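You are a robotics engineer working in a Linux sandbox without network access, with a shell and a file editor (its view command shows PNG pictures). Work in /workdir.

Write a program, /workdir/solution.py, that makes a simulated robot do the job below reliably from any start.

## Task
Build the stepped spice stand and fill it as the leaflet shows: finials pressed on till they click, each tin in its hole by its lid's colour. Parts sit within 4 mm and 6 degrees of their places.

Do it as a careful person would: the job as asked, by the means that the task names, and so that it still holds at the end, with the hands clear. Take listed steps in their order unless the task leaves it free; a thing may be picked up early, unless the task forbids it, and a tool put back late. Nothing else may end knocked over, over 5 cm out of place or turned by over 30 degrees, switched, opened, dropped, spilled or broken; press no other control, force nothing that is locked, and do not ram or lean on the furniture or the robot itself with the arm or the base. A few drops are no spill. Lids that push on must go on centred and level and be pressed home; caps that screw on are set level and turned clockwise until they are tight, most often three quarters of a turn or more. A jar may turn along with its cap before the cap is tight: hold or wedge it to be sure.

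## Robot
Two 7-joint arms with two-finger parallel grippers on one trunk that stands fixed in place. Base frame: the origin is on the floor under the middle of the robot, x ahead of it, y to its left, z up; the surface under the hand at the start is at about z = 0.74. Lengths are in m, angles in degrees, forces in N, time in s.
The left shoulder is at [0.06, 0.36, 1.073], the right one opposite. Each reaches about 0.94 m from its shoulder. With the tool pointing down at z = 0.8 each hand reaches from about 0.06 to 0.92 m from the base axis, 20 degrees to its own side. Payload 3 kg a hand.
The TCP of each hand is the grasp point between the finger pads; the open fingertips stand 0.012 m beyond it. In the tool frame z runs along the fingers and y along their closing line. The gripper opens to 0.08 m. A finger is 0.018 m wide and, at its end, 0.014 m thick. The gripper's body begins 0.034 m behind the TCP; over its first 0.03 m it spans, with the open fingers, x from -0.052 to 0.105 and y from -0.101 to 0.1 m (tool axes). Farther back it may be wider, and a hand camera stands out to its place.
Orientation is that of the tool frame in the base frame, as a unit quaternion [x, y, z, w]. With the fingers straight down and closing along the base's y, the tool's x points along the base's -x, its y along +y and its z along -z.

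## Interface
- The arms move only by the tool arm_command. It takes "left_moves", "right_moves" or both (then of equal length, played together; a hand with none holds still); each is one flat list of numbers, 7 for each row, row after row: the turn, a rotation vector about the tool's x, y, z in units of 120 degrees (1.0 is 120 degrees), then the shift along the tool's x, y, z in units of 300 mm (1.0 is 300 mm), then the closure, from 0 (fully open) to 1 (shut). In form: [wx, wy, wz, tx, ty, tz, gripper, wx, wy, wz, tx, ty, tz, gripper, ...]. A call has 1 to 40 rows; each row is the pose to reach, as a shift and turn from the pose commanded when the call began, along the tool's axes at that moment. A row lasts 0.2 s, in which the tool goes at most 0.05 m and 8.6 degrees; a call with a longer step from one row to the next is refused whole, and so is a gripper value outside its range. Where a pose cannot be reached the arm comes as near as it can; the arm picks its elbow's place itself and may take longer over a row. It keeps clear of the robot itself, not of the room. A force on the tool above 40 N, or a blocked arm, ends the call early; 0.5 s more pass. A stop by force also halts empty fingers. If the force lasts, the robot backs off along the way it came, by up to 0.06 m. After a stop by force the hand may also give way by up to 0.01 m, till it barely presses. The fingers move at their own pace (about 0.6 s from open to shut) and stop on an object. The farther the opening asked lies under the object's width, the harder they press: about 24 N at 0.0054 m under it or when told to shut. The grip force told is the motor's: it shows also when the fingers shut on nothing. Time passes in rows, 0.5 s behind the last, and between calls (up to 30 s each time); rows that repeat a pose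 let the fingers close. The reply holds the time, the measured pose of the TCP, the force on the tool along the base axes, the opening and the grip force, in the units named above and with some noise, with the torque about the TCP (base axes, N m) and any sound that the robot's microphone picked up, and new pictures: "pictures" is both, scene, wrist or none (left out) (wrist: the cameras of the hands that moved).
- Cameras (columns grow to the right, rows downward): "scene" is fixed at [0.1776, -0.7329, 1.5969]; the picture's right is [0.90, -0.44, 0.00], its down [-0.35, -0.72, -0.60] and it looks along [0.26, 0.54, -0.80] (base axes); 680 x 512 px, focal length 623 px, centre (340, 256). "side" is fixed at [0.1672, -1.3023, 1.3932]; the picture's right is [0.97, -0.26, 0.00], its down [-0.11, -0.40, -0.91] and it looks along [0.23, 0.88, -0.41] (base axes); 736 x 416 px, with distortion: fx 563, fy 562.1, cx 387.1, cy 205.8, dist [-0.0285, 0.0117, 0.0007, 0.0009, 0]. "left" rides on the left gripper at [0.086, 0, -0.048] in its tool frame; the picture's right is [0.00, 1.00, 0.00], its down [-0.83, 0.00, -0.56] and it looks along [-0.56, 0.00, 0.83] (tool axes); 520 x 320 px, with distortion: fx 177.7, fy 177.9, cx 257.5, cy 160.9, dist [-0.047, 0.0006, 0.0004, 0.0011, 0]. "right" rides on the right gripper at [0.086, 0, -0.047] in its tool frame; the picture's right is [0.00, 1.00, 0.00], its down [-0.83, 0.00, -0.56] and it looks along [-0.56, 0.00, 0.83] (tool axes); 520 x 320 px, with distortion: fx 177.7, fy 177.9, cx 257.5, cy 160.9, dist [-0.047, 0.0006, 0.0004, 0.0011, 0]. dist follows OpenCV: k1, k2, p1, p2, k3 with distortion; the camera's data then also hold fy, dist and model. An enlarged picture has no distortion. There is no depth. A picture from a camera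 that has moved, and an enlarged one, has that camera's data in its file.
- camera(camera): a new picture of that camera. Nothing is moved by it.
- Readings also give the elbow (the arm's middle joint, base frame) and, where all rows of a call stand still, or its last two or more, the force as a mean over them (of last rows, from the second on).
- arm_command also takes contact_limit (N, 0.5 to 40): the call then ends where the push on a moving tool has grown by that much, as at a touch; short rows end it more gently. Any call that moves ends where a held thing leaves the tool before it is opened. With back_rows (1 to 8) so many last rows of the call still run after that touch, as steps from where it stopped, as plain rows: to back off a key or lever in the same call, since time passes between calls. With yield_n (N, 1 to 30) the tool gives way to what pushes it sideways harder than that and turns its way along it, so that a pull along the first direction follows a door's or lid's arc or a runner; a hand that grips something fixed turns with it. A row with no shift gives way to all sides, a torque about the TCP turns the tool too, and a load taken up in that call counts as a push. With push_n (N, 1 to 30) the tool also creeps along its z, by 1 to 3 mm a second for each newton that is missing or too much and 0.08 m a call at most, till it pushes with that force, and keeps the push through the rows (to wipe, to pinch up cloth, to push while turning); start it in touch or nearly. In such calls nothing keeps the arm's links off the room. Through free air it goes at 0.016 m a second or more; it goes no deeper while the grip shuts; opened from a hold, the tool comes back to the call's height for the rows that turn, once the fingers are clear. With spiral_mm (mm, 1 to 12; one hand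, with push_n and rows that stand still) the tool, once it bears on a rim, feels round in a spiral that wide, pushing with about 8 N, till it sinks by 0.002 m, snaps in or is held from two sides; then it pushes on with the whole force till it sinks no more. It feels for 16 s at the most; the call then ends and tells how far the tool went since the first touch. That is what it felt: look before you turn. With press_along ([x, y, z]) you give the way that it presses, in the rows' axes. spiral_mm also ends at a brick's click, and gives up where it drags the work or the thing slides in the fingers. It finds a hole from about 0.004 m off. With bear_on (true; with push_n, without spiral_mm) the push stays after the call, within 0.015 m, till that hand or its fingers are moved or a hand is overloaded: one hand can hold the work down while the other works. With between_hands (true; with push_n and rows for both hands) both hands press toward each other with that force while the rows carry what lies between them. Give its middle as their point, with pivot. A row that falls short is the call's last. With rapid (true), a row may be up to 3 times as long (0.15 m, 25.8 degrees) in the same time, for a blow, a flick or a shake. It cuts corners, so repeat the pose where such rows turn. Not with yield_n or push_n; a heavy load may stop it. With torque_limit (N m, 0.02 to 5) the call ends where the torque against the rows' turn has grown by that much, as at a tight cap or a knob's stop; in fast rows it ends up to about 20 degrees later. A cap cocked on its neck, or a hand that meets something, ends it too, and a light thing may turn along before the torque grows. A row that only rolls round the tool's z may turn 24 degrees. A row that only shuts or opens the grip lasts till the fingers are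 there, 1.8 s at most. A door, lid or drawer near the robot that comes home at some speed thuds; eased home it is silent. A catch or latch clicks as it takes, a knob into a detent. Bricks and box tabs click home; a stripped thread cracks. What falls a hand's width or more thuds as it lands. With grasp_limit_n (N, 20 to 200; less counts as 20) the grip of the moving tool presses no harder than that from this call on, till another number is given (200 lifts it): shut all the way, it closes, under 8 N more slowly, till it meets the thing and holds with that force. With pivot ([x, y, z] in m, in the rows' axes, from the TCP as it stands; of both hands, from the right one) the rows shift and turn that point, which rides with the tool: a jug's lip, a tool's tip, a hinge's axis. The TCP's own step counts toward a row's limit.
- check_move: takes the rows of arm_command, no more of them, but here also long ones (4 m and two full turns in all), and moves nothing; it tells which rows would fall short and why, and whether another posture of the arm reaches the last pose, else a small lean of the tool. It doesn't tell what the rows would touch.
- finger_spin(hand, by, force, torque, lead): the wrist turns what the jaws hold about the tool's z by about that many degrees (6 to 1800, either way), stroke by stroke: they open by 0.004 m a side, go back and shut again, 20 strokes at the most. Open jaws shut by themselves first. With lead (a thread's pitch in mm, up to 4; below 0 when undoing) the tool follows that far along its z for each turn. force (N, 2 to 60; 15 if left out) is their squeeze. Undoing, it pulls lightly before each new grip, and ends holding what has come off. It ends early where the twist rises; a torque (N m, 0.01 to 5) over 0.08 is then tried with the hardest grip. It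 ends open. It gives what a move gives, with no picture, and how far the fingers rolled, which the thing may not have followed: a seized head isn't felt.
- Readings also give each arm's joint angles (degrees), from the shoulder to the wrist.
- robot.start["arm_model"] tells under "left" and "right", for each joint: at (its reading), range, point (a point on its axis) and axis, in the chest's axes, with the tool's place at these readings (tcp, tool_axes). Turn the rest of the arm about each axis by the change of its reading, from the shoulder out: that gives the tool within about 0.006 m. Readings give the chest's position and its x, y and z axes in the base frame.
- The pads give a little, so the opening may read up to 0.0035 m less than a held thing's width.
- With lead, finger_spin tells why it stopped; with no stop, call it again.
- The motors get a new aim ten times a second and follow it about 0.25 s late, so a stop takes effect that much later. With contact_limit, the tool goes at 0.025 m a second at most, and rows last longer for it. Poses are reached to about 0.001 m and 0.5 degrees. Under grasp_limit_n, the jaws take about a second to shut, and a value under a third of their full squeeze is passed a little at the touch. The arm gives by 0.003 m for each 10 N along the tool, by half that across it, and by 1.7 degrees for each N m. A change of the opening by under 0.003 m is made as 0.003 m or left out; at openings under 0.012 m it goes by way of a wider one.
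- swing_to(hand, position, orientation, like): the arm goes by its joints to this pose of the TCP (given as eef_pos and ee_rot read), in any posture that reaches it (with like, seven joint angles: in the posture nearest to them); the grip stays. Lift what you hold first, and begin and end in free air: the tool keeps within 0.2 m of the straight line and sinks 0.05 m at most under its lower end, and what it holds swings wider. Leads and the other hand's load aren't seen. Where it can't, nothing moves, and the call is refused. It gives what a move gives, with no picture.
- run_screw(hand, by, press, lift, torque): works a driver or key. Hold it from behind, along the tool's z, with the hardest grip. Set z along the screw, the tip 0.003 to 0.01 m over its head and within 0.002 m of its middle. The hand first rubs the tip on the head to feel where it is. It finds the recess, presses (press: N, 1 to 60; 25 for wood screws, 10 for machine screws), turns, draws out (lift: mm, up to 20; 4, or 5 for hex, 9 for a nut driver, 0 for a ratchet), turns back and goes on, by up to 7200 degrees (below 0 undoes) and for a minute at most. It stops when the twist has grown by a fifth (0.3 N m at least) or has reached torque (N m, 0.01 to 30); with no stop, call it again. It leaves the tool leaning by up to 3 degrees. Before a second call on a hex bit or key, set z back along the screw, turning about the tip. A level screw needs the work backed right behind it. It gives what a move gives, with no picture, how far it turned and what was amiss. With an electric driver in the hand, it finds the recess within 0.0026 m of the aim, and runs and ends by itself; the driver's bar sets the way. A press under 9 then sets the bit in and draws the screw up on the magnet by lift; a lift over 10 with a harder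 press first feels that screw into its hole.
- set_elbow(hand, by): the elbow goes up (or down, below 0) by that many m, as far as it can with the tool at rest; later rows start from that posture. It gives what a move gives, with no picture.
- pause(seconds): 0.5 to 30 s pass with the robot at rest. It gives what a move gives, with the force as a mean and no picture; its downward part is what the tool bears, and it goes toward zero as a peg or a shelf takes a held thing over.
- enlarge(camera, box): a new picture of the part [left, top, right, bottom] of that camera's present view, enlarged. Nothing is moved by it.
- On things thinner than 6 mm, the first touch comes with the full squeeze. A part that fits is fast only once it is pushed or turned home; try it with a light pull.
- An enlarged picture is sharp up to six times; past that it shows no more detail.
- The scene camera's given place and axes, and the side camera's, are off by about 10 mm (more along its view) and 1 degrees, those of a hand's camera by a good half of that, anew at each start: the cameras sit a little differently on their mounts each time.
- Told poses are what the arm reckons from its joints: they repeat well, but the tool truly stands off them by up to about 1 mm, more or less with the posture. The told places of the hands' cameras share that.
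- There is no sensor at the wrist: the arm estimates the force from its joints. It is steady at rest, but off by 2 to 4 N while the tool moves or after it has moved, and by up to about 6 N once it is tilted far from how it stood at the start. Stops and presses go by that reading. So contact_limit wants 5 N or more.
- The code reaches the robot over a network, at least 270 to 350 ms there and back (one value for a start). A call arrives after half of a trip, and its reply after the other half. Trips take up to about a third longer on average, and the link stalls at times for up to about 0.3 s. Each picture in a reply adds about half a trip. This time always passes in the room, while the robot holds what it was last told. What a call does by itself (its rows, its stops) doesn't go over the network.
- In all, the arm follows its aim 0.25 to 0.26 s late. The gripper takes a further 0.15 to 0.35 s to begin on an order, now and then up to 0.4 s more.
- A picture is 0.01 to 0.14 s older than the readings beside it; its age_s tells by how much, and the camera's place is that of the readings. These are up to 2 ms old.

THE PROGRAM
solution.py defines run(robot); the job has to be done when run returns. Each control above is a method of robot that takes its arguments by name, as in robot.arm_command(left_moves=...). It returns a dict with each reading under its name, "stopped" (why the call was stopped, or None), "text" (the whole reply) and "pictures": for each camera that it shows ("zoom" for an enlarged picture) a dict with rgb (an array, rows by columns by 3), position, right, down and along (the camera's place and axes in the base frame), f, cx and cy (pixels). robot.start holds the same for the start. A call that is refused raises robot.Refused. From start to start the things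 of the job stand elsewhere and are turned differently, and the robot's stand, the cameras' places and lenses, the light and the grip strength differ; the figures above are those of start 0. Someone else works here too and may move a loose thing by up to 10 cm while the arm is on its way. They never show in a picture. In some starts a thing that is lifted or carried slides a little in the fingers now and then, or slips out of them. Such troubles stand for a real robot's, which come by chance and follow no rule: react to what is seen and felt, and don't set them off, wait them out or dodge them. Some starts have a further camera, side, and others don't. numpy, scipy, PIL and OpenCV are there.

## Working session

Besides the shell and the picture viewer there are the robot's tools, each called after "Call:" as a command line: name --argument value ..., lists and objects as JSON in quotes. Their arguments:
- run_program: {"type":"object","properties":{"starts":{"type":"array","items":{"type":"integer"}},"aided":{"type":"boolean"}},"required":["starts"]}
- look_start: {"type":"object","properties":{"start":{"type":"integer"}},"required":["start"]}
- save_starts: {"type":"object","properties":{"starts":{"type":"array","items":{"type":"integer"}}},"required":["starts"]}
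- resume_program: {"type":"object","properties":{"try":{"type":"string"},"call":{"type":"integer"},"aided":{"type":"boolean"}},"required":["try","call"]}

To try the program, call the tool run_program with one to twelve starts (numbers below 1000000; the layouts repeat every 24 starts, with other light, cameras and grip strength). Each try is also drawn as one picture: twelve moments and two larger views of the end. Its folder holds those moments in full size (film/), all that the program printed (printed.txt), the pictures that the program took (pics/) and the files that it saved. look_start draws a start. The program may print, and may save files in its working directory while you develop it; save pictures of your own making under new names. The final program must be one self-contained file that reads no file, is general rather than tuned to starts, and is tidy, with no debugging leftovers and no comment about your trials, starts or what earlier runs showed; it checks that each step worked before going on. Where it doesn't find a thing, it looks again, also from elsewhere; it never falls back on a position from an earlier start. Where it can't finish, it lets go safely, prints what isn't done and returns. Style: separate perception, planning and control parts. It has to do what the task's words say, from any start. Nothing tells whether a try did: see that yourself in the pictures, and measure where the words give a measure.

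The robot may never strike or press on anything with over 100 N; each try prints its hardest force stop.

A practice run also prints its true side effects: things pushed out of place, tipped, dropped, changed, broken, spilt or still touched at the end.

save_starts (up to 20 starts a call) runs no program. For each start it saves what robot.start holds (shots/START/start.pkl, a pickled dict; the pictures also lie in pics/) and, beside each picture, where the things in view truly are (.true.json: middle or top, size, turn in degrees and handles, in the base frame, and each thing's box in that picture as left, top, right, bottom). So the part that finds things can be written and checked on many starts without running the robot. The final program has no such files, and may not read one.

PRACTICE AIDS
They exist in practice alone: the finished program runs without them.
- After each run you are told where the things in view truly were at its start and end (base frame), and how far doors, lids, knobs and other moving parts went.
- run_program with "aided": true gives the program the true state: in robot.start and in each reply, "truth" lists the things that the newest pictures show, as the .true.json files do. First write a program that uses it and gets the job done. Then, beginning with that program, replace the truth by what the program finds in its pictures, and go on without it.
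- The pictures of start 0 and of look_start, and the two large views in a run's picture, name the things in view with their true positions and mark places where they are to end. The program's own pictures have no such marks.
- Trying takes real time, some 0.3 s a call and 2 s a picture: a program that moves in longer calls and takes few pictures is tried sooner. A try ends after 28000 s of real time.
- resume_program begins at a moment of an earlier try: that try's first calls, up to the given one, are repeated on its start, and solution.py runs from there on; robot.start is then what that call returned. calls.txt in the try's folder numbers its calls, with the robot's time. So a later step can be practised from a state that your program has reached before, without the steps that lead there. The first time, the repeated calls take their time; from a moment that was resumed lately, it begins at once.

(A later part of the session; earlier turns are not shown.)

```bash
cd /workdir/dev; cat src/30_search.py
```

```text
# ======================================================================================
# Perception: finding things, their colours and the ground
# ======================================================================================

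# Colours as (red over green, blue over green, brightness), all logarithms; skins also have a spread.
SKINS = {
    "wood": ((0.27, -0.41, 4.6), (0.2, 0.22, 1.8)),
    "dark wood": ((0.27, -0.19, 4.1), (0.21, 0.2, 0.8)),
    "label": ((0.08, -0.16, 4.9), (0.15, 0.17, 1.2)),
    "mat": ((-0.27, -0.06, 4.3), (0.17, 0.17, 1.2)),
}
LIDS = {
    "green": (-0.44, -0.60, 4.2), "brown": (0.22, -0.19, 4.5), "red": (0.73, -0.09, 4.6), "teal": (-0.75, -0.08, 4.4),
    "blue": (-0.13, 0.37, 4.6), "orange": (0.56, -0.56, 4.6), "yellow": (0.18, -1.15, 4.8), "black": (0.01, -0.04, 4.15),
    "white": (0.03, -0.07, 5.15), "purple": (0.35, 0.37, 4.5),
}
CELL, LAYER, WAYS = 2.5 * MM, 6 * MM, 12
LIKELY, SURE = 0.5, 0.68

# The ways in which a thing may rest, the usual one first, each with the span of headings that differ.
RESTS = {
    PLINTH: [(frame(), 180)],
    SIDE: [(turn(x=lean), 360) for lean in (0, 90, -90, 108, -108, 75, -75)],
    RISER: [(frame(), 180), (turn(y=14), 360)],
    RAIL: [(frame(), 180), (turn(x=16), 360)],
    FINIAL: [(frame(), 0), (turn(x=88), 360)],
    TIN: [(frame(), 0), (turn(x=90), 360)],
    LEAFLET: [(turn(y=-60), 90)],
}


def tint(rgb):
    rgb = np.asarray(rgb, np.float32)
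    return np.concatenate([chroma(rgb), np.log(rgb.mean(axis=-1, keepdims=True) + 6)], axis=-1)


def likeness(tints, skin):
    middle, spread = SKINS[skin]
    return 1 / (1 + norm((tints - np.float32(middle)) / np.float32(spread)) ** 6)


def tints_on(points, thing, views, others):
    seen = [(view, points[view.sees(points, thing, others)]) for view in views]
    return np.vstack([np.empty((0, 3))] + [tint(view.sample(view.smooth, view.project(p)[0])) for view, p in seen if len(p)])


def tin_tint(tin, views, others, low=67, high=81):
    """The colour of a tin between two heights, at first that of its lid; None if too little of it shows."""
    points = TIN.surface[(TIN.surface[:, 2] > low * MM) & (TIN.surface[:, 2] < high * MM)]
    tints = tints_on(transform(tin.pose, points), tin, views, others)
    return np.median(tints, axis=0) if len(tints) > 5 else None


def colour_misses(tints, colours):
    """How far each tint (rows) is from each of the lids' colours (columns)."""
    return norm((np.reshape(tints, (-1, 1, 3)) - np.reshape([LIDS[colour] for colour in colours], (-1, 3))) * (1, 1, 0.4))


def name_colours(tints, colours):
    """A different colour for each tint, the likeliest all in all, and how far each is from its colour."""
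    misses = colour_misses(tints, colours)
    rows, columns = linear_sum_assignment(misses ** 2)
    return [colours[k] for k in columns], misses[rows, columns]


def credit(thing, views, others):
    """From 0 to 1, how well the pictures bear a thing out by its edges and by its skin or its lid."""
    support, count = edge_support([thing], views, others)
    tints = tints_on(transform(thing.pose, thing.shape.skin_points), thing, views, others)
    skin = min(1.0, 2 * (likeness(tints, thing.shape.skin).sum() + 2) / (len(tints) + 2))
    if thing.colour and (lid := tin_tint(thing, views, others)) is not None and colour_misses(lid, [thing.colour]) < 0.5:
        skin = 1.0
    return support * skin * min(1.0, count / 12)


def overlap(a, b):
    """How deep two things lie in one another."""
    if norm(a.middle - b.middle) > a.shape.radius + b.shape.radius:
        return 0.0
    return max(0.0, -a.distance(transform(b.pose, b.shape.bulk)).min(), -b.distance(transform(a.pose, a.shape.bulk)).min())


@cache
def stencil(shape, rest):
    """A resting thing seen from above: its pose, points on its edges with their bearings, points on its skin."""
    thing = Thing(shape, RESTS[shape][rest][0] @ frame(-shape.creases[0].mean(axis=0)))
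    thing.pose = shift(z=-thing.surface[:, 2].min()) @ thing.pose
    eye = np.array([0.001, 0.002, 10.0])
    points, ways = shape.contour(transform(inverse(thing.pose), eye))
    points, ways = transform(thing.pose, points), ways @ thing.pose[:3, :3].T
    gaps = points[None] - points[:, None]
    covered = ((norm(gaps[..., :2]) < 0.7 * shape.step + 0.8 * MM) & (gaps[..., 2] > 4 * MM)).any(axis=1)
    keep = ~covered & ~thing.hides(points, eye, 0.4 * MM) & (abs(ways[:, 2]) < 0.8)
    points, bearings = points[keep], np.degrees(np.arctan2(ways[keep, 1], ways[keep, 0]))
    skin = transform(thing.pose, shape.skin_points)
    skin = skin[~thing.hides(skin + MM * UP, eye, 0.1 * MM) & (thing.distance(skin + MM * UP) > 0.3 * MM)]
    few = np.random.default_rng(0).permutation(len(points))[:64]
    return thing.pose, points[few], bearings[few], skin[:20]


class TopView:
    """Several views laid over each other on level planes, where whatever lies in a plane comes out sharp."""

    def __init__(self, views, middle, half, ignored=()):
        self.views, self.masks, self.layers = views, [view.mask(ignored) for view in views], {}
        self.middle, self.half, self.close = np.array(middle), np.array(half), max(half) < 0.3
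        spans = [np.arange(m - h, m + h, CELL) for m, h in zip(middle, half)]
        self.grid = np.stack(np.meshgrid(*spans, indexing="ij"), axis=-1)

    def covers(self, point, margin):
        return (abs(point[:2] - self.middle) < self.half - margin).all()

    def pictures(self, z):
        """Each view's colours on the plane at height z, and where it sees that plane."""
        for view, mask in zip(self.views, self.masks):
            pixels, _, within = view.project(np.dstack([self.grid, np.full(self.grid.shape[:2], z)]))
            seen = cv2.erode((within & (view.sample(mask, pixels) == 0)).astype(np.uint8), np.ones((3, 3)))
            yield view.sample(view.coarse, pixels), seen.astype(np.float32)

    def layer(self, z):
        """Maps of the plane nearest to z: one for each bearing of an edge, one for each skin."""
        level = round(z / LAYER)
        if level not in self.layers:
            sums, weight = 0.0, 0.3
            for rgb, seen in self.pictures(level * LAYER):
                gx, gy = (cv2.Sobel(np.log(rgb + 10), -1, dy, 1 - dy, ksize=3, scale=1 / 8) for dy in (0, 1))
                xx, yy, xy = (gx * gx).sum(axis=2), (gy * gy).sum(axis=2), (gx * gy).sum(axis=2)
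                ridge = (xx + yy) / (cv2.dilate(xx + yy, np.ones((5, 5))) + 1e-6)
                maps = [np.sqrt(ridge) * part / (xx + yy + 0.012) for part in (yy - xx, -2 * xy)]
                sums = sums + seen * np.array(maps + [likeness(tint(rgb), skin) for skin in SKINS])
                weight = weight + seen
            cos, sin, *skins = sums / weight
            doubled = np.linspace(0, 2 * np.pi, WAYS, endpoint=False).tolist()
            self.layers[level] = [cos * np.cos(t).item() + sin * np.sin(t).item() for t in doubled], dict(zip(SKINS, skins))
        return self.layers[level]

    def gather(self, maps, offsets):
        """The mean of the maps, each read at its offset from every cell."""
        total, size = np.zeros(self.grid.shape[:2], np.float32), self.grid.shape[:2]
        for source, cells in zip(maps, np.round(offsets[:, :2] / CELL).astype(int)):
            into = tuple(slice(max(0, -c), max(0, n - max(0, c))) for c, n in zip(cells, size))
            total[into] += source[tuple(slice(max(0, c), max(0, n + min(0, c))) for c, n in zip(cells, size))]
        return total / len(offsets)

    def guesses(self, shape, rest, ground, most):
        """The likeliest poses, with their scores, of a thing that rests so at the height `ground`."""
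        pose, points, bearings, skin = stencil(shape, rest)
        span = RESTS[shape][rest][1]
        headings = spaced(-span / 2, span / 2, min(np.degrees(1.6 * CELL / norm(points[:, :2]).max()), 15))
        best, which = np.zeros(self.grid.shape[:2], np.float32), np.zeros(self.grid.shape[:2])
        lengthwise = abs(wrap(bearings, 180)) < 45
        for heading in headings:
            ways = np.round((bearings + heading) * WAYS / 180).astype(int) % WAYS
            maps = [self.layer(ground + p[2])[0][k] for p, k in zip(points, ways)]
            offsets = transform(turn(z=heading), points)
            along, across = (self.gather(compress(maps, part), offsets[part]) for part in (lengthwise, ~lengthwise))
            if shape.period:
                score = across + (along - across) * lengthwise.mean()
            else:  # both have to show, or any long edge would pass for a lying tin
                score = np.sqrt(np.maximum(along, 0) * np.maximum(across, 0))
            if len(skin):
                maps = [self.layer(ground + p[2])[1][shape.skin] for p in skin]
                score *= 0.2 + 0.8 * self.gather(maps, transform(turn(z=heading), skin))
            which[score > best] = heading
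            best = np.maximum(best, score)
        peaks = np.argwhere((best == cv2.dilate(best, np.ones((7, 7)))) & (best > 0.08))
        peaks = sorted(map(tuple, peaks), key=lambda cell: -best[cell])[:most]
        return [(best[cell], shift(*self.grid[cell], ground) @ turn(z=which[cell]) @ pose) for cell in peaks]


def find_mat(views, middle, half):
    """The mat, as the rectangle round all that has its colour."""
    top = TopView(views, middle, half)
    green = (top.layer(MAT_Z)[1]["mat"] > 0.45).astype(np.uint8)
    count, labels, sizes, _ = cv2.connectedComponentsWithStats(cv2.morphologyEx(green, cv2.MORPH_OPEN, np.ones((2, 2))))
    if count < 2:
        return None
    areas = sizes[1:, cv2.CC_STAT_AREA]
    points = top.grid[np.isin(labels, 1 + np.flatnonzero(areas > 0.04 * areas.max()))]
    (x, y), (a, b), heading = cv2.minAreaRect((points / MM).astype(np.float32))
    shape = Shape("mat", "mat", 180, boxes=[(-a / 2, a / 2, -b / 2, b / 2, (TABLE_Z - MAT_Z) / MM, 0)])
    return Thing(shape, shift(x * MM, y * MM, MAT_Z) @ turn(z=heading))


def read_leaflet(leaflet, views):
    """The lids' colours in the leaflet's picture, back row first, each row from the left; None if unclear."""
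    ring = np.array([(np.cos(t), np.sin(t), 0) for t in range(8)]) * 10
    tints = []
    for x, y in product((ROW_X, -ROW_X), HOLE_YS):
        seen = tints_on(transform(leaflet.pose, (ring + (x, y, 0)) * DRAWN * MM), leaflet, views, [])
        if not len(seen):
            return None
        tints.append(np.median(seen, axis=0))
    colours, misses = name_colours(tints, list(LIDS))
    return colours if misses.max() < 0.6 else None


class Scene:
    """What is known of the things on the table. `stand` holds the plinth and what is seated on it."""

    KIT = {PLINTH: 1, LEAFLET: 1, RAIL: 2, SIDE: 2, RISER: 1, TIN: 10, FINIAL: 4}
    PARTS = (RAIL, SIDE, RISER, TIN, FINIAL)

    def __init__(self):
        self.things, self.stand, self.mat = [], [], None

    def others(self, *things):
        return [other for other in self.things if other not in things]

    def loose(self, *shapes):
        return [thing for thing in self.others(*self.stand) if thing.shape in shapes]

    def missing(self, shape):
        return self.KIT[shape] - sum(thing.shape is shape for thing in self.things)

    def inside_mat(self, points):
        """How far within the mat's edge points lie, seen from above."""
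        local = transform(inverse(self.mat.pose), np.atleast_2d(points))
        return (self.mat.shape.high[:2] - abs(local[:, :2])).min(axis=1)

    def faces(self):
        """The things that stand level, each with the height of a face on which another might have come to rest."""
        level = [thing for thing in self.things if lean_of(thing.pose) < 5]
        faces = [(thing, box[5]) for thing in level for box in thing.shape.boxes]
        faces += [(thing, slot[4]) for thing in level for slot in thing.shape.slots]
        faces += [(thing, TIN_HEIGHT * MM) for thing in level if thing.shape is TIN]
        return [(thing, thing.pose[2, 3] + z) for thing, z in faces]

    def grounds(self, top):
        """The heights of the mat, the table and, in a close view, the level faces of the things in it."""
        grounds = [MAT_Z, TABLE_Z]
        for z in sorted(z for thing, z in self.faces() if top.close and top.covers(thing.middle, -thing.shape.radius)):
            if all(abs(z - other) > 3 * MM for other in grounds):
                grounds.append(z)
        return grounds

    def may_rest(self, thing, ground):
        if any(leaflet.hides(thing.middle[None], thing.middle + (-1, 0, 1), 0.0)[0] for leaflet in self.loose(LEAFLET)):
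            return False
        if ground > MAT_Z + MM:
            foot = thing.surface[thing.surface[:, 2] < ground + 2 * MM] - (0, 0, 2 * MM)
            return any(abs(z - ground) < 3 * MM and -4 * MM < part.distance(foot).min() < MM for part, z in self.faces())
        if self.mat is None:
            return ground == MAT_Z
        inside = self.inside_mat(thing.middle)[0]
        return inside > -12 * MM if ground == MAT_Z else inside < 8 * MM

    def looseness(self, thing):
        """How freely a resting thing may move in a fit: it is level unless it lies across the mat's edge or another thing."""
        inside = self.inside_mat(thing.corners) if self.mat else np.ones(1)
        level = inside.min() > 0 or inside.max() < 0 or (thing.shape.period == 0 and lean_of(thing.pose) < 20)
        if thing.shape in self.PARTS and thing not in self.stand:
            near = [other for other in self.things if norm(other.middle - thing.middle) < other.shape.radius + thing.shape.radius]
            level &= not any(map(thing.lies_over, near))
        return (6, 6, 0.7, 0.3, 0.3, 5) if level else (6, 6, 5, 8, 8, 5)

    def settle(self, thing, views, blur):
        """Fit a resting thing to the views, and tell how well they bear it out."""
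        fit([Group([thing], self.looseness(thing))], views, self.things, blur)
        return credit(thing, views, self.things)

    def weigh(self, thing, views, blur):
        """The best of a guess and of its look-alikes: the same turned end for end or, for a rail, a hole or two along."""
        def best(twins):
            return max(((self.settle(twin, views, blur), twin) for twin in twins), key=lambda pair: pair[0])

        twins = [thing]
        if thing.shape in (SIDE, PLINTH) or thing.shape.period == 0 and lean_of(thing.pose) > 45:
            twins.append(Thing(thing.shape, frame(thing.middle) @ turn(z=180) @ frame(-thing.middle) @ thing.pose))
        worth, thing = best(twins)
        for _ in range(2):
            if thing.shape is RAIL and 0.3 < worth < 0.85:
                worth, thing = best([Thing(RAIL, thing.pose @ shift(y=y * MM)) for y in HOLE_YS])
        return worth, thing

    def fit_held(self, thing, tool, views, blur):
        """Fit a held thing, which may have slid down between the pads, and tell how well its edges match."""
        best, held = (-1.0, thing.pose), thing.pose
        for slide in (0, 6, 12, 18):
            if best[0] < SURE:
                thing.pose = shift(z=-slide * MM) @ held
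                fit([Group([thing], (3, 0.7, 1.5 + slide / 4, 0.7, 4, 0.7), tool)], views, self.things, blur)
                support = edge_support([thing], views, self.things)[0] - slide / 200
                best = max(best, (support, thing.pose), key=lambda pair: pair[0])
        support, thing.pose = best
        return support

    def has_room(self, thing, slack=3.5 * MM):
        return all(overlap(thing, other) < slack for other in self.things)

    def guesses(self, shape, rest, top):
        """Where the top view may show a thing that rests so, the likeliest place first."""
        scored = [(score, pose, ground) for ground in self.grounds(top) for score, pose in top.guesses(shape, rest, ground, 70)]
        for _, pose, ground in sorted(scored, key=lambda guess: -guess[0]):
            if self.may_rest(Thing(shape, pose), ground):
                yield Thing(shape, pose)

    def find(self, shape, top, blur=3 * MM):
        """Add those things of a shape that are missing and that the top view shows."""
        doubtful = []
        for rest in range(len(RESTS[shape])):
            patience = len(doubtful) + (24 if top.close else 4 + self.missing(shape))
            for guess in self.guesses(shape, rest, top) if self.missing(shape) else ():
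                if self.has_room(guess, 4.4 * MM):
                    worth, thing = self.weigh(guess, top.views, blur)
                    if worth > SURE and self.has_room(thing):
                        self.things.append(thing)
                    else:
                        doubtful.append((worth, thing))
                if len(doubtful) >= patience or not self.missing(shape):
                    break
        for worth, thing in sorted(doubtful, key=lambda pair: -pair[0]):
            if worth > LIKELY and self.missing(shape) and self.has_room(thing):
                self.things.append(thing)

    def review(self, top):
        """Fit the stand and the loose things in a top view anew, and forget those that have gone."""
        if top.covers(self.stand[0].middle, -0.05):
            self.refind_stand(top)
        for thing in self.loose(*self.PARTS):
            if top.covers(thing.middle, 0.03) and self.settle(thing, top.views, 2 * MM) < LIKELY:
                self.things.remove(thing)

    def refind_stand(self, top):
        """Fit the stand where it was or, if it isn't there, wherever the top view shows a plinth."""
        def tried_at(pose):
            parts = [Thing(thing.shape, pose @ inverse(self.stand[0].pose) @ thing.pose) for thing in self.stand]
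            fit([Group(parts, (6, 6, 0.3, 0.05, 0.05, 3))], top.views, self.others(*self.stand), 3 * MM)
            return edge_support(parts, top.views, parts + self.others(*self.stand))[0], parts

        trials = [tried_at(self.stand[0].pose)]
        if trials[0][0] < SURE:
            trials += [tried_at(pose @ turn(z=flip)) for _, pose in top.guesses(PLINTH, 0, MAT_Z, 3) for flip in (0, 180)]
        support, parts = max(trials, key=lambda trial: trial[0])
        if support > LIKELY:
            for thing, part in zip(self.stand, parts):
                thing.pose = part.pose

    def confirm_colour(self, tin, views):
        """Whether a close view bears out a tin's colour; if not, it swaps colours with the tin that had its own.

        The lid's top may glare, so its side is used, set against the cream label in the same light.
        """
        lid, label = (tin_tint(tin, views, self.things, *span) for span in ((67, 79), (20, 52)))
        if lid is None or label is None:
            return True
        tins = self.loose(TIN)
        misses = colour_misses(lid - label + SKINS["label"][0], [other.colour for other in tins])[0]
        best = tins[np.argmin(misses - [0.25 * (other is tin) for other in tins])]
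        tin.colour, best.colour = best.colour, tin.colour
        return best is tin

    def name_tins(self, views):
        """Give the tins that have no colour yet one of those that are left; forget those that fit none."""
        tints = {tin: tin_tint(tin, views, self.things) for tin in self.loose(TIN) if not tin.colour}
        seen = [tin for tin in tints if tints[tin] is not None]
        left = [colour for colour in LIDS if all(thing.colour != colour for thing in self.things)]
        for tin, colour, miss in zip(seen, *name_colours([tints[tin] for tin in seen], left)):
            tin.colour = colour if miss < 0.45 else ""
        self.things = [thing for thing in self.things if thing.colour or thing.shape is not TIN]
```

```bash
cd /workdir/dev; cat src/40_planning.py
```

```text
# ======================================================================================
# Planning: the stand's places, grips, clearance and routes
# ======================================================================================

@dataclass(eq=False)
class Seat:
    """A part's place in the stand.

    entry: how far above that place the part meets its guide; fall: how far above it the part may be let go;
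    guides: the seats whose parts guide it, each with the point where; thing: the part, once it sits there.
    """
    name: str
    shape: Shape
    point: tuple
    entry: float
    fall: float = 0.0
    guides: tuple = ()
    colour: str = ""
    thing: Thing = None

    @property
    def pose(self):
        return frame(np.array(self.point) * MM)

    def goal(self, plinth):
        """Where the part has to go, by the poses in which its guides truly stand."""
        if not self.guides or any(seat.thing is None for seat, _ in self.guides):
            return plinth.pose @ self.pose
        planned = np.array([point for _, point in self.guides]) * MM
        found = np.array([transform(inverse(plinth.pose) @ seat.facing(plinth) @ inverse(seat.pose), point)
                          for (seat, _), point in zip(self.guides, planned)])
        skew = wrap(bearing(found[-1] - found[0]) - bearing(planned[-1] - planned[0]))
        return plinth.pose @ self.pose @ shift(*(found - planned).mean(axis=0)[:2]) @ turn(z=skew)

    def suits(self, thing):
        return thing.shape is self.shape and thing.colour == self.colour

    def holds(self, thing, plinth):
        """Whether a part sits here. A tin may seem farther off, as it is either in its hole or far from it."""
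        goal = self.goal(plinth)
        distance, angle = pose_gap(nearest_alike(thing.pose, self.shape, goal), goal)
        return distance < (6 if self.shape is TIN else 3) * MM and angle < 4

    def facing(self, plinth):
        """The seated part's pose, of all that look alike the one that faces as the plinth does."""
        return nearest_alike(self.thing.pose, self.shape, plinth.pose)


def nearest_alike(pose, shape, model):
    """`pose`, turned about its own z as near to `model` as the shape's symmetry allows."""
    twist = heading_of(inverse(pose) @ model)
    return pose @ turn(z=twist - wrap(twist, shape.period) if shape.period else twist)


def stand_seats(colours):
    """All places in the leaflet's order; `colours` are the lids' of the back row and then of the front row."""
    ends = {"left": SLOT_Y, "right": -SLOT_Y}
    rows = {"front": (-ROW_X, SLOT_FLOOR + LOW_STEP, PLINTH_TOP), "back": (ROW_X, SLOT_FLOOR + HIGH_STEP, PLINTH_TOP + RISER_HEIGHT)}
    sides = {end: Seat(f"{end} side", SIDE, (0, y, SLOT_FLOOR), (PLINTH_TOP - SLOT_FLOOR) * MM) for end, y in ends.items()}
    riser = Seat("riser", RISER, (ROW_X, 0, PLINTH_TOP), RISER_PIN * MM)
    pins = {(row, end): (sides[end], (x, y, z + SIDE_PIN)) for row, (x, z, _) in rows.items() for end, y in ends.items()}
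    rails = {row: Seat(f"{row} rail", RAIL, (x, 0, z), SIDE_PIN * MM, 6 * MM, tuple(pins[row, end] for end in ends))
             for row, (x, z, _) in rows.items()}
    finials = [Seat(f"{row} {end} finial", FINIAL, (x, y, z + RAIL_HEIGHT), (SIDE_PIN - RAIL_HEIGHT) * MM, 0, (pins[row, end],))
               for row, (x, z, _) in rows.items() for end, y in ends.items()]
    tins = []
    for (row, y), colour in zip(product(("back", "front"), HOLE_YS), colours):
        x, z, floor = rows[row]
        tins.append(Seat(f"{colour} tin", TIN, (x, y, floor), (z + RAIL_HEIGHT - floor) * MM, 12 * MM,
                         ((rails[row], (x, y, z + RAIL_HEIGHT)),), colour))
    return [*sides.values(), riser, *rails.values(), *finials, *tins]


@dataclass(eq=False)
class Grip:
    """The tool's pose in a thing's frame, the width between the pads, and how wide they open to come and go."""
    pose: np.ndarray
    width: float
    wide: float
    cost: float

    @property
    def leans(self):
        return lean_of(self.pose @ FINGERS_DOWN) > 1

    @classmethod
    def at(cls, point, heading, width, gap, cost=0.0, tilt=0.0, roll=0.0):
        pose = frame(np.array(point) * MM) @ turn(x=roll) @ tool_pose((0, 0, 0), heading, tilt)
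        return cls(pose, width * MM, (width + 2 * gap) * MM, cost)


# A rail is taken through two of its holes. Grips at 45 degrees stand up a thing that lies, those at 90 only shift it.
GRIPS = {
    SIDE: [Grip.at((12, 0, 66), 0, 16, 6), Grip.at((12, 0, 66), 180, 16, 6, 1)]
    + [Grip.at((31, 0, 66), 90 * way, 62, 6, 3) for way in (1, -1)]
    + [Grip.at((31, -10 * way, 58), 90 * way, 62, 6, 2, -45) for way in (1, -1)]
    + [Grip.at((31, -6 * way, 54), 90 * way * flip, 62, 6, 2, -90 * flip) for way, flip in product((1, -1), repeat=2)]
    + [Grip.at((x, -6 * way, 21), heading, 42, 6, 3, 0, 90 * way) for x, way, heading in product((-13, -49), (1, -1), (0, 180))],
    RISER: [Grip.at((0, 0, 23), 90, 56, 7)],
    RAIL: [Grip.at((0, y, 14.2), 0, 66, 6, abs(y) / 25) for y in (0, -51, 51)],
    FINIAL: [Grip.at((0, 0, FINIAL_BALL + 3), 0, 18.9, 6), Grip.at((-6.5, 0, FINIAL_BALL + 3), 0, 18.9, 6, 2, -45)]
    + [Grip.at((0, 0, FINIAL_BALL + 4), 0, 18.9, 6, 3, tilt) for tilt in (-25, 30)]
    + [Grip.at((-4 * flip, 0, FINIAL_BALL), 0, 18.9, 5, 2, -90 * flip) for flip in (1, -1)],
    TIN: [Grip.at((0, 0, z), 0, 36.6, 6, cost) for z, cost in ((59, 0), (68, 0.3), (77, 0.8))]
    + [Grip.at((x, 0, 65), 0, 36.6, 6, 2 - x / 9, -45) for x in (0, -9)]
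    + [Grip.at((-6.5 * flip, 0, z), 0, 36.6, 5, 2 + abs(z - 40) / 30, -90 * flip) for z in (40, 12, 68) for flip in (1, -1)],
}
RELEASE_GAP = 3 * MM


class Arm:
    """What one arm can reach, and how its wrist winds on the way. It keeps away from the poses in `shunned`."""

    def __init__(self, name, chest):
        side = 1 if name == "left" else -1
        self.name, self.side, self.shoulder = name, side, np.array(chest) + (0.06, 0.36 * side, 0)
        self.at_ease, self.parked = tool_pose((0.45, 0.3 * side, 1.14), 0), tool_pose((0.36, 0.56 * side, 1.08), 0)
        self.shunned = []

    def stretch(self, pose):
        """How far the wrist stands from the shoulder."""
        wrist = place_of(pose) - WRIST_BACK * pose[:3, 2] - self.shoulder
        along = wrist @ pose[:3, 2]
        return np.hypot(np.sqrt(wrist @ wrist - along ** 2) - WRIST_ASIDE, along)

    def forearm(self, pose):
        """The forearm's end as it lies if the elbow stands straight up; the true one may be some 3 cm off."""
        fingers = pose[:3, 2]
        behind = place_of(pose) - WRIST_BACK * fingers - self.shoulder
        back = -unit(behind * (1, 1, 0))
        for _ in range(3):
            wrist = behind + WRIST_ASIDE * unit(back - (back @ fingers) * fingers)
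            span = norm(wrist)
            corner = (FOREARM_LENGTH ** 2 + span ** 2 - UPPER_ARM_LENGTH ** 2) / (2 * FOREARM_LENGTH * span)
            slope = np.arccos(np.clip(corner, -1, 1)) - np.arcsin(wrist[2] / span) + np.radians(FOREARM_KINK)
            back = np.sin(slope) * UP - np.cos(slope) * unit(wrist * (1, 1, 0))
        axis = self.side * unit(np.cross(back, fingers))
        return Thing(FOREARM, frame(self.shoulder + wrist, np.column_stack([back, np.cross(axis, back), axis])))

    def winding(self, pose):
        """How far the last joint stands from the middle of its range."""
        return wrap(heading_of(pose @ FINGERS_DOWN) - bearing(place_of(pose) - self.shoulder) + 45 * self.side)

    def effort(self, pose):
        """How awkward a pose is; infinite if it is out of reach. A leaning wrist takes over some of the winding."""
        lean = angle_between(pose[:3, 2], -UP)
        if lean > 52 or any(np.less(pose_gap(pose, other), (0.04, 25)).all() for other in self.shunned):
            return np.inf
        winding, far, near = abs(self.winding(pose)), self.stretch(pose), self.stretch(shift(z=45 * MM) @ pose)
        if far > 0.70 or near < 0.18 or winding > 140 + 0.6 * lean:
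            return np.inf
        return (winding / 130) ** 2 + max(0.0, far - 0.66, 0.217 - near) / 0.02 + 8 * abs(pose[2, 1])

    def way(self, start, end, stride, twist):
        """Poses from start to end in steps no longer than these, never through the stop of the last joint."""
        def numbers(pose):
            heading = self.winding(pose) + bearing(place_of(pose) - self.shoulder) - 45 * self.side
            return np.r_[place_of(pose), turn_vector(swing(UP, -pose[:3, 2]))[:2], heading]

        a, b = numbers(start), numbers(end)
        lean = np.radians(max(norm(a[3:5]), norm(b[3:5])))
        angle = norm((b - a)[3:]) * np.sqrt(1 + np.sin(lean / 2))  # leaning and turning add up
        count = 1 + int(max(norm((b - a)[:3]) / stride, angle / twist))
        return [frame(n[:3]) @ turn(n[3], n[4]) @ turn(z=n[5]) @ FINGERS_DOWN for n in np.linspace(a, b, count + 1)[1:]]


class Clearance:
    """How far a hand, and what it carries, stays from the things and the ground."""

    SAG = 12 * MM  # room under a load, in case it slides in the fingers
    AMPLE = 80 * MM  # room round the forearm, whose place is known only roughly

    def __init__(self, scene, *apart):
        self.scene = scene
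        self.clouds = [(cloud, cloud.min(axis=0), cloud.max(axis=0)) for cloud in (thing.surface for thing in scene.others(*apart))]

    def from_things(self, body, within=13 * MM):
        corners = transform(body.pose, body.shape.box_corners)
        low, high = corners.min(axis=0) - within, corners.max(axis=0) + within
        clouds = [cloud[cloud[:, 2] > low[2]] for cloud, start, end in self.clouds if (start < high).all() and (end > low).all()]
        local = transform(inverse(body.pose), np.vstack([np.empty((0, 3))] + clouds))
        near = local[((local > body.shape.low - within) & (local < body.shape.high + within)).all(axis=1)]
        return body.shape.distance(near).min(initial=within)

    def from_ground(self, body):
        corners = transform(body.pose, body.shape.box_corners)
        on_mat = self.scene.inside_mat(corners) > -5 * MM if self.scene.mat else True
        return (corners[:, 2] - np.where(on_mat, MAT_Z, TABLE_Z)).min()

    def from_forearm(self, arm, tool):
        """Room round the forearm, up to what is ample. Only with a leaning hand does it come down among the things."""
        return self.from_things(arm.forearm(tool), self.AMPLE) if lean_of(tool @ FINGERS_DOWN) > 10 else self.AMPLE

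    def cost(self, arm, tool, opening):
        """What speaks against the hand standing there; infinite if it can't."""
        hand, effort = gripper(tool, opening), arm.effort(tool)
        if effort == np.inf or self.from_ground(hand) < -MM or (gap := self.from_things(hand)) < 1.2 * MM:
            return np.inf
        room = self.from_forearm(arm, tool) / self.AMPLE
        return effort + 3 * max(0.0, 1 - gap / (8 * MM)) ** 2 + 6 * (1 - room) ** 2 if room > 0.5 else np.inf

    def route(self, arm, start, end, opening, load=None):
        """Corners of a way from start to end: up, across at the lowest height that is free, and down."""
        def blocked(tool):
            bodies = [gripper(tool, opening)]
            if load:
                bodies += [Thing(load.thing.shape, shift(z=-sag) @ tool @ load.pose) for sag in (0, self.SAG)]
            gap = min(min(self.from_things(body), self.from_ground(body)) for body in bodies)
            return gap < 12 * MM or self.from_forearm(arm, tool) < 0.7 * self.AMPLE

        way = [start] + arm.way(start, end, 15 * MM, 8)
        if not any(blocked(pose) for pose in way):
            return [end]
        height = min(start[2, 3], end[2, 3])
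        for pose in way:
            while height < 1.12 and blocked(shift(z=height - pose[2, 3]) @ pose):
                height += 6 * MM
        return [shift(z=max(0.0, height - pose[2, 3])) @ pose for pose in (start, end)] + [end]


def backed_off(tool, thing, distance):
    """The tool drawn back from a thing: square to its upper face or, if it is round, to the closing line."""
    axes = np.vstack([thing.pose[:3, :3].T, -thing.pose[:3, :3].T])
    way = axes[np.argmax(axes[:, 2])] if thing.shape.period else unit(UP - tool[2, 1] * tool[:3, 1])
    return shift(*distance * way) @ tool


@cache
def alike_turns(shape):
    return [turn(z=angle) for angle in range(0, 360, shape.period or 15)]


def best_stance(clearance, arm, pose, shape, hold, opening, fall=0.0):
    """The cheapest tool pose, with its cost, that holds a thing as `hold` at `pose` or at most `fall` above it."""
    tools = [pose @ spin @ hold for spin in alike_turns(shape)]
    efforts, best = [arm.effort(tool) for tool in tools], (np.inf, tools[0])
    for k, rise in product(np.argsort(efforts), np.arange(0, fall + 0.1 * MM, 2 * MM)):
        if efforts[k] + rise / (5 * MM) < best[0] - 0.05:
            tool = shift(z=rise) @ tools[k]
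            best = min(best, (clearance.cost(arm, tool, opening) + rise / (5 * MM), tool), key=lambda option: option[0])
    return best


@dataclass
class Transfer:
    """How an arm takes a thing, and where its tool stands to set it down."""
    cost: float
    arm: Arm
    thing: Thing
    grip: Grip
    take: np.ndarray
    leave: np.ndarray


def cheapest(plans):
    return min((plan for plan in plans if plan and plan.cost < np.inf), key=lambda plan: plan.cost, default=None)


class Planner:
    """Plans for one loose thing; `qualms` tells what speaks against an arm and a grip."""

    def __init__(self, scene, arms, thing, qualms):
        self.scene, self.arms, self.thing, self.qualms = scene, arms, thing, qualms
        self.clearance, self.grips = Clearance(scene, thing), GRIPS[thing.shape]
        self.leaning = [grip for grip in self.grips if grip.leans]
        # Only a finial is seated by a leaning hand: it is too low to be stood up on the mat first.
        self.seating = [grip for grip in self.grips if thing.shape is FINIAL or not grip.leans]

    def take(self, arm, grip, pose):
        return best_stance(self.clearance, arm, pose, self.thing.shape, grip.pose, grip.wide)

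    def leave(self, arm, grip, pose, fall=0.0):
        return best_stance(self.clearance, arm, pose, self.thing.shape, grip.pose, grip.width + 2 * RELEASE_GAP, fall)

    def transfer(self, goals, grips, fall=0.0):
        """The best way to bring the thing to one of the goals in one of the grips, or None."""
        best = None
        for arm, grip in product(self.arms, grips):
            base = grip.cost + self.qualms(arm, grip)
            if best is None or base < best.cost:
                cost, take = self.take(arm, grip, self.thing.pose)
                for goal in goals:
                    so_far = base + cost + arm.stretch(take) + 3 * norm(place_of(goal) - place_of(self.thing.pose))
                    if so_far < (best.cost if best else np.inf):
                        more, leave = self.leave(arm, grip, goal, fall)
                        best = cheapest([best, Transfer(so_far + more, arm, self.thing, grip, take, leave)])
        return best

    def to_seat(self, seat):
        return self.transfer([seat.goal(self.scene.stand[0])], self.seating, seat.fall)

    def detour(self, seat):
        """The best way to a free spot from which the thing can go on: standing if may be, else lying the right way."""
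        def able(grips, goals, fall=0.0):
            return [(arm, grip) for arm, grip in product(self.arms, grips)
                    if any(self.leave(arm, grip, goal, fall)[0] < np.inf for goal in goals)]

        def handy(rest, ways):
            spots = (spot for spot in self.free_spots(rest) if any(self.take(*way, spot)[0] < 5 for way in ways))
            return list(islice(spots, 25))

        onward = able(self.seating, [seat.goal(self.scene.stand[0])], seat.fall)
        standing = handy(0, onward)
        if (plan := self.transfer(standing, self.grips)) or not self.leaning:
            return plan
        onward += able(self.leaning, standing)
        return self.transfer([spot for rest in range(1, len(RESTS[seat.shape])) for spot in handy(rest, onward)], self.leaning)

    def free_spots(self, rest):
        """Poses in which the thing could rest on the mat or the plinth: many near where it is, fewer farther off."""
        scene, shape, plinth, spots = self.scene, self.thing.shape, self.scene.stand[0], []
        points = np.vstack([other.surface[::2] for other in scene.others(self.thing)])
        floors = [(scene.mat.pose, scene.mat.shape.high[:2]), (plinth.pose @ shift(z=PLINTH_TOP * MM), (0.075, 0.125))]
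        for floor, half in floors:
            local = transform(inverse(floor), points)
            taken = KDTree(local[local[:, 2] > 4 * MM, :2])
            grid = np.array(list(product(*(spaced(-h, h, 20 * MM) for h in half))))
            for heading in range(0, 360, 45 if rest or shape.period else 360):
                pose = turn(z=heading) @ stencil(shape, rest)[0]
                feet = grid[:, None] + transform(pose, shape.surface[::1 + len(shape.surface) // 80])[:, :2]
                free = (abs(feet) < half).all(axis=(1, 2)) & (taken.query(feet)[0].min(axis=1) > 14 * MM)
                spots += [floor @ shift(x, y) @ pose for x, y in grid[free]]
        spots.sort(key=lambda spot: norm(place_of(spot) - self.thing.middle))
        return [spots[k] for k in np.unique(np.linspace(0, 1, 90, endpoint=False) ** 2 * len(spots) // 1).astype(int)] if spots else []

    def roll(self):
        """The best way to roll a round thing that lies a little towards the free side, under the shut fingertips."""
        thing, clearance, plans = self.thing, self.clearance, []
        if thing.shape.period or lean_of(thing.pose) < 45:
            return None
        across, top = unit(np.cross(thing.pose[:3, 2], UP)), thing.middle + thing.shape.high[0] * UP
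        stroke = max((shift(*side * 32 * MM * across) for side in (1, -1)),
                     key=lambda move: clearance.from_things(Thing(thing.shape, move @ thing.pose), 0.12))
        for arm, heading, tilt in product(self.arms, range(0, 360, 30), (0, -12, 12, -25, 25)):
            touch = tool_pose(top, heading, tilt) @ shift(z=-FINGERTIPS)
            cost = sum(clearance.cost(arm, tool, 0.0) for tool in (touch, stroke @ touch))
            plans.append(Transfer(cost + abs(tilt) / 10 + abs(touch[:3, 0] @ across), arm, thing, None, touch, stroke @ touch))
        return cheapest(plans)
```

```bash
cd /workdir/dev; cat src/50_control.py
```

```text
# ======================================================================================
# Control: one hand and its camera
# ======================================================================================

class Trouble(Exception):
    """A step did not work; `place` is where to look for what went wrong."""

    def __init__(self, text, place=None):
        super().__init__(text)
        self.place = place


@dataclass
class Load:
    """A held thing, its pose in the tool frame, its width between the pads, and the pose it was taken from."""
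    thing: Thing
    pose: np.ndarray
    width: float
    origin: np.ndarray
    clings: bool = False


class Aim:
    """The pose last commanded, from which all moves count.

    No reading tells it and every landing scatters round it, so a Kalman filter estimates it from the landings.
    """
    SCATTER = np.diag(1 / stiffness((0.4, 0.4, 0.5, 0.25, 0.25, 0.25)))

    def __init__(self, pose):
        self.pose, self.doubt = pose, 9 * self.SCATTER

    def move_to(self, pose):
        carry = np.eye(6)
        carry[:3, 3:] = np.cross(place_of(pose) - place_of(self.pose), np.eye(3))
        self.pose, self.doubt = pose, carry @ self.doubt @ carry.T + 0.03 * self.SCATTER

    def learn(self, landing):
        miss = np.r_[place_of(landing) - place_of(self.pose), np.radians(turn_vector(landing @ inverse(self.pose)))]
        gain = self.doubt @ np.linalg.inv(self.doubt + self.SCATTER)
        step = small_motion(gain @ miss)
        self.pose = frame(place_of(self.pose) + place_of(step), step[:3, :3] @ self.pose[:3, :3])
        self.doubt = self.doubt - gain @ self.doubt


class Hand:
    """One arm with its gripper and camera."""

    FULL_OPENING, ROWS = 0.08, 20

    def __init__(self, robot, name):
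        self.robot, self.name, self.arm = robot, name, Arm(name, robot.start["chest position"])
        self.load, self.closure, self.clicked = None, 0.0, False
        self.read(robot.start)
        self.posture = [float(angle) for angle in robot.start[f"{name}_joint angles"]]
        self.aim, self.lens = Aim(self.pose), robot.start["pictures"][name]
        self.eye = Eye(inverse(self.pose) @ camera_pose(self.lens))

    def read(self, reply):
        self.pose = frame(reply[f"{self.name}_eef_pos"], Rotation.from_quat(reply[f"{self.name}_ee_rot"]).as_matrix())
        self.opening = reply[f"{self.name}_gripper_width"]
        if self.load:
            self.load.thing.pose = self.pose @ self.load.pose

    def poses_along(self, corners, stride, twist):
        """Poses from the aim along straight lines between the corners, in steps no longer than these."""
        poses = [self.aim.pose]
        for corner in corners:
            poses += self.arm.way(poses[-1], corner, stride, twist)
        return poses[1:]

    def moves(self, poses):
        """The poses as the robot takes them: as rows that count from the aim, and may turn past half a circle."""
        rows, spin = [], np.zeros(3)
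        for step in (inverse(self.aim.pose) @ pose for pose in poses):
            short = turn_vector(step)
            spin = min(short, short - 360 * unit(short), key=lambda vector: norm(vector - spin))
            rows += [*spin / 120, *place_of(step) / 0.3, self.closure]
        return {f"{self.name}_moves": [float(number) for number in rows]}

    def reaches(self, corners):
        """Whether the arm would get round the corners from its present posture; nothing moves."""
        try:
            return "fall short" not in self.robot.check_move(**self.moves(self.poses_along(corners, 0.2, 35)))["text"]
        except self.robot.Refused:  # too long to be checked
            return True

    def follow(self, poses, **options):
        """Pass through the poses, a row each. Returns the last reply; it tells if the way was cut short."""
        for first in range(0, len(poses), self.ROWS):
            part = poses[first:first + self.ROWS]
            try:
                reply = self.robot.arm_command(**self.moves(part), **options)
            except self.robot.Refused as refusal:
                raise Trouble(f"a move was refused: {refusal}", place_of(self.pose)) from refusal
            self.read(reply)
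            self.clicked |= any(sound in str(reply.get("heard", "")) for sound in ("snap", "click"))
            self.aim.move_to(part[-1])
            distance, angle = pose_gap(self.pose, part[-1])
            if reply["stopped"] or "push_n" in options or distance > 8 * MM or angle > 4:
                self.aim = Aim(self.pose)
                break
        if self.load and self.opening < self.load.width - 6 * MM:
            raise Trouble(f"the {self.load.thing.name} slipped out of the fingers", self.load.thing.middle)
        return reply

    def travel(self, corners, stride=45 * MM):
        """Move through free air, along straight lines between the corners."""
        poses = self.poses_along(corners, min(stride, 35 * MM) if self.load else stride, 8)
        stopped = self.follow(poses + poses[-1:])["stopped"]
        distance, angle = pose_gap(self.pose, corners[-1])
        if stopped:
            raise Trouble(f"the {self.name} hand was stopped: {stopped}", place_of(self.pose))
        if distance > 8 * MM or angle > 4:
            self.untangle()
            raise Trouble(f"the {self.name} arm fell short", place_of(corners[-1]))
        self.aim.learn(self.pose)

    def untangle(self):
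        """Lift the hand as far as it goes, and swing the arm by its joints into a posture like its first."""
        for _ in range(5):
            self.follow([shift(z=min(30 * MM, 1.1 - self.pose[2, 3])) @ self.pose])
        goal = self.arm.at_ease
        with suppress(self.robot.Refused):
            self.read(self.robot.swing_to(hand=self.name, position=place_of(goal).tolist(), like=self.posture,
                                          orientation=Rotation.from_matrix(goal[:3, :3]).as_quat().tolist()))
        self.aim = Aim(self.pose)

    def creep(self, corners, stride, limit):
        """Move slowly along straight lines between the corners, and stop at a push of `limit`."""
        return self.follow(self.poses_along(corners, stride, 2), contact_limit=limit)

    def feel_in(self):
        """Push lightly and, if the held part doesn't sink, feel round for the hole that it has just missed."""
        height = self.pose[2, 3]
        way = {"press_along": (-self.aim.pose[2, :3]).tolist()} if lean_of(self.pose @ FINGERS_DOWN) > 10 else {}
        self.follow([self.aim.pose] * 4, push_n=8, **way)
        if self.pose[2, 3] > height - 3 * MM:
            self.follow([self.aim.pose] * 3, push_n=9, spiral_mm=3, **way)

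    def set_opening(self, width):
        self.closure = float(np.clip(1 - width / self.FULL_OPENING, 0, 1))
        self.follow([self.aim.pose] * 2)

    def grip(self, load):
        """Shut the fingers, and tell whether they have the thing between them."""
        self.set_opening(0.0)
        self.load = load if -5 * MM < self.opening - load.width < 3 * MM else None
        return self.load is load

    def look(self, points):
        """An enlarged picture of the part of the camera's view in which the points lie."""
        local = transform(inverse(self.pose @ self.eye.mount @ self.eye.correction), points)
        slopes = local[:, :2] / np.maximum(local[:, 2:], 0.01)
        r = np.minimum(norm(slopes), 2.2)[:, None]
        k1, k2 = self.lens["dist"][:2]
        pixels = unit(slopes) * r * (1 + k1 * r ** 2 + k2 * r ** 4) * self.lens["f"] + (self.lens["cx"], self.lens["cy"])
        size = np.array(self.lens["rgb"].shape[1::-1])
        low = np.clip(pixels.min(axis=0), 0, size - 20)
        high = np.clip(pixels.max(axis=0), low + 20, size)
        picture = self.robot.enlarge(camera=self.name, box=[int(n) for n in (*low, *high)])["pictures"]["zoom"]
        view = View(picture, self.eye, self.opening)
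        if self.load:
            self.load.thing.pose = view.tool @ self.load.pose
        return view

    def stance_to_see(self, camera, heading, tilt):
        """The tool pose that puts the camera at a point, or as near to it as the arm reaches."""
        pose = tool_pose((0, 0, 0), heading, tilt)
        pose = frame(camera - place_of(pose @ self.eye.mount)) @ pose
        while self.arm.stretch(pose) > 0.68:
            pose = shift(*0.01 * unit(self.arm.shoulder - place_of(pose))[:2]) @ pose
        return pose
```

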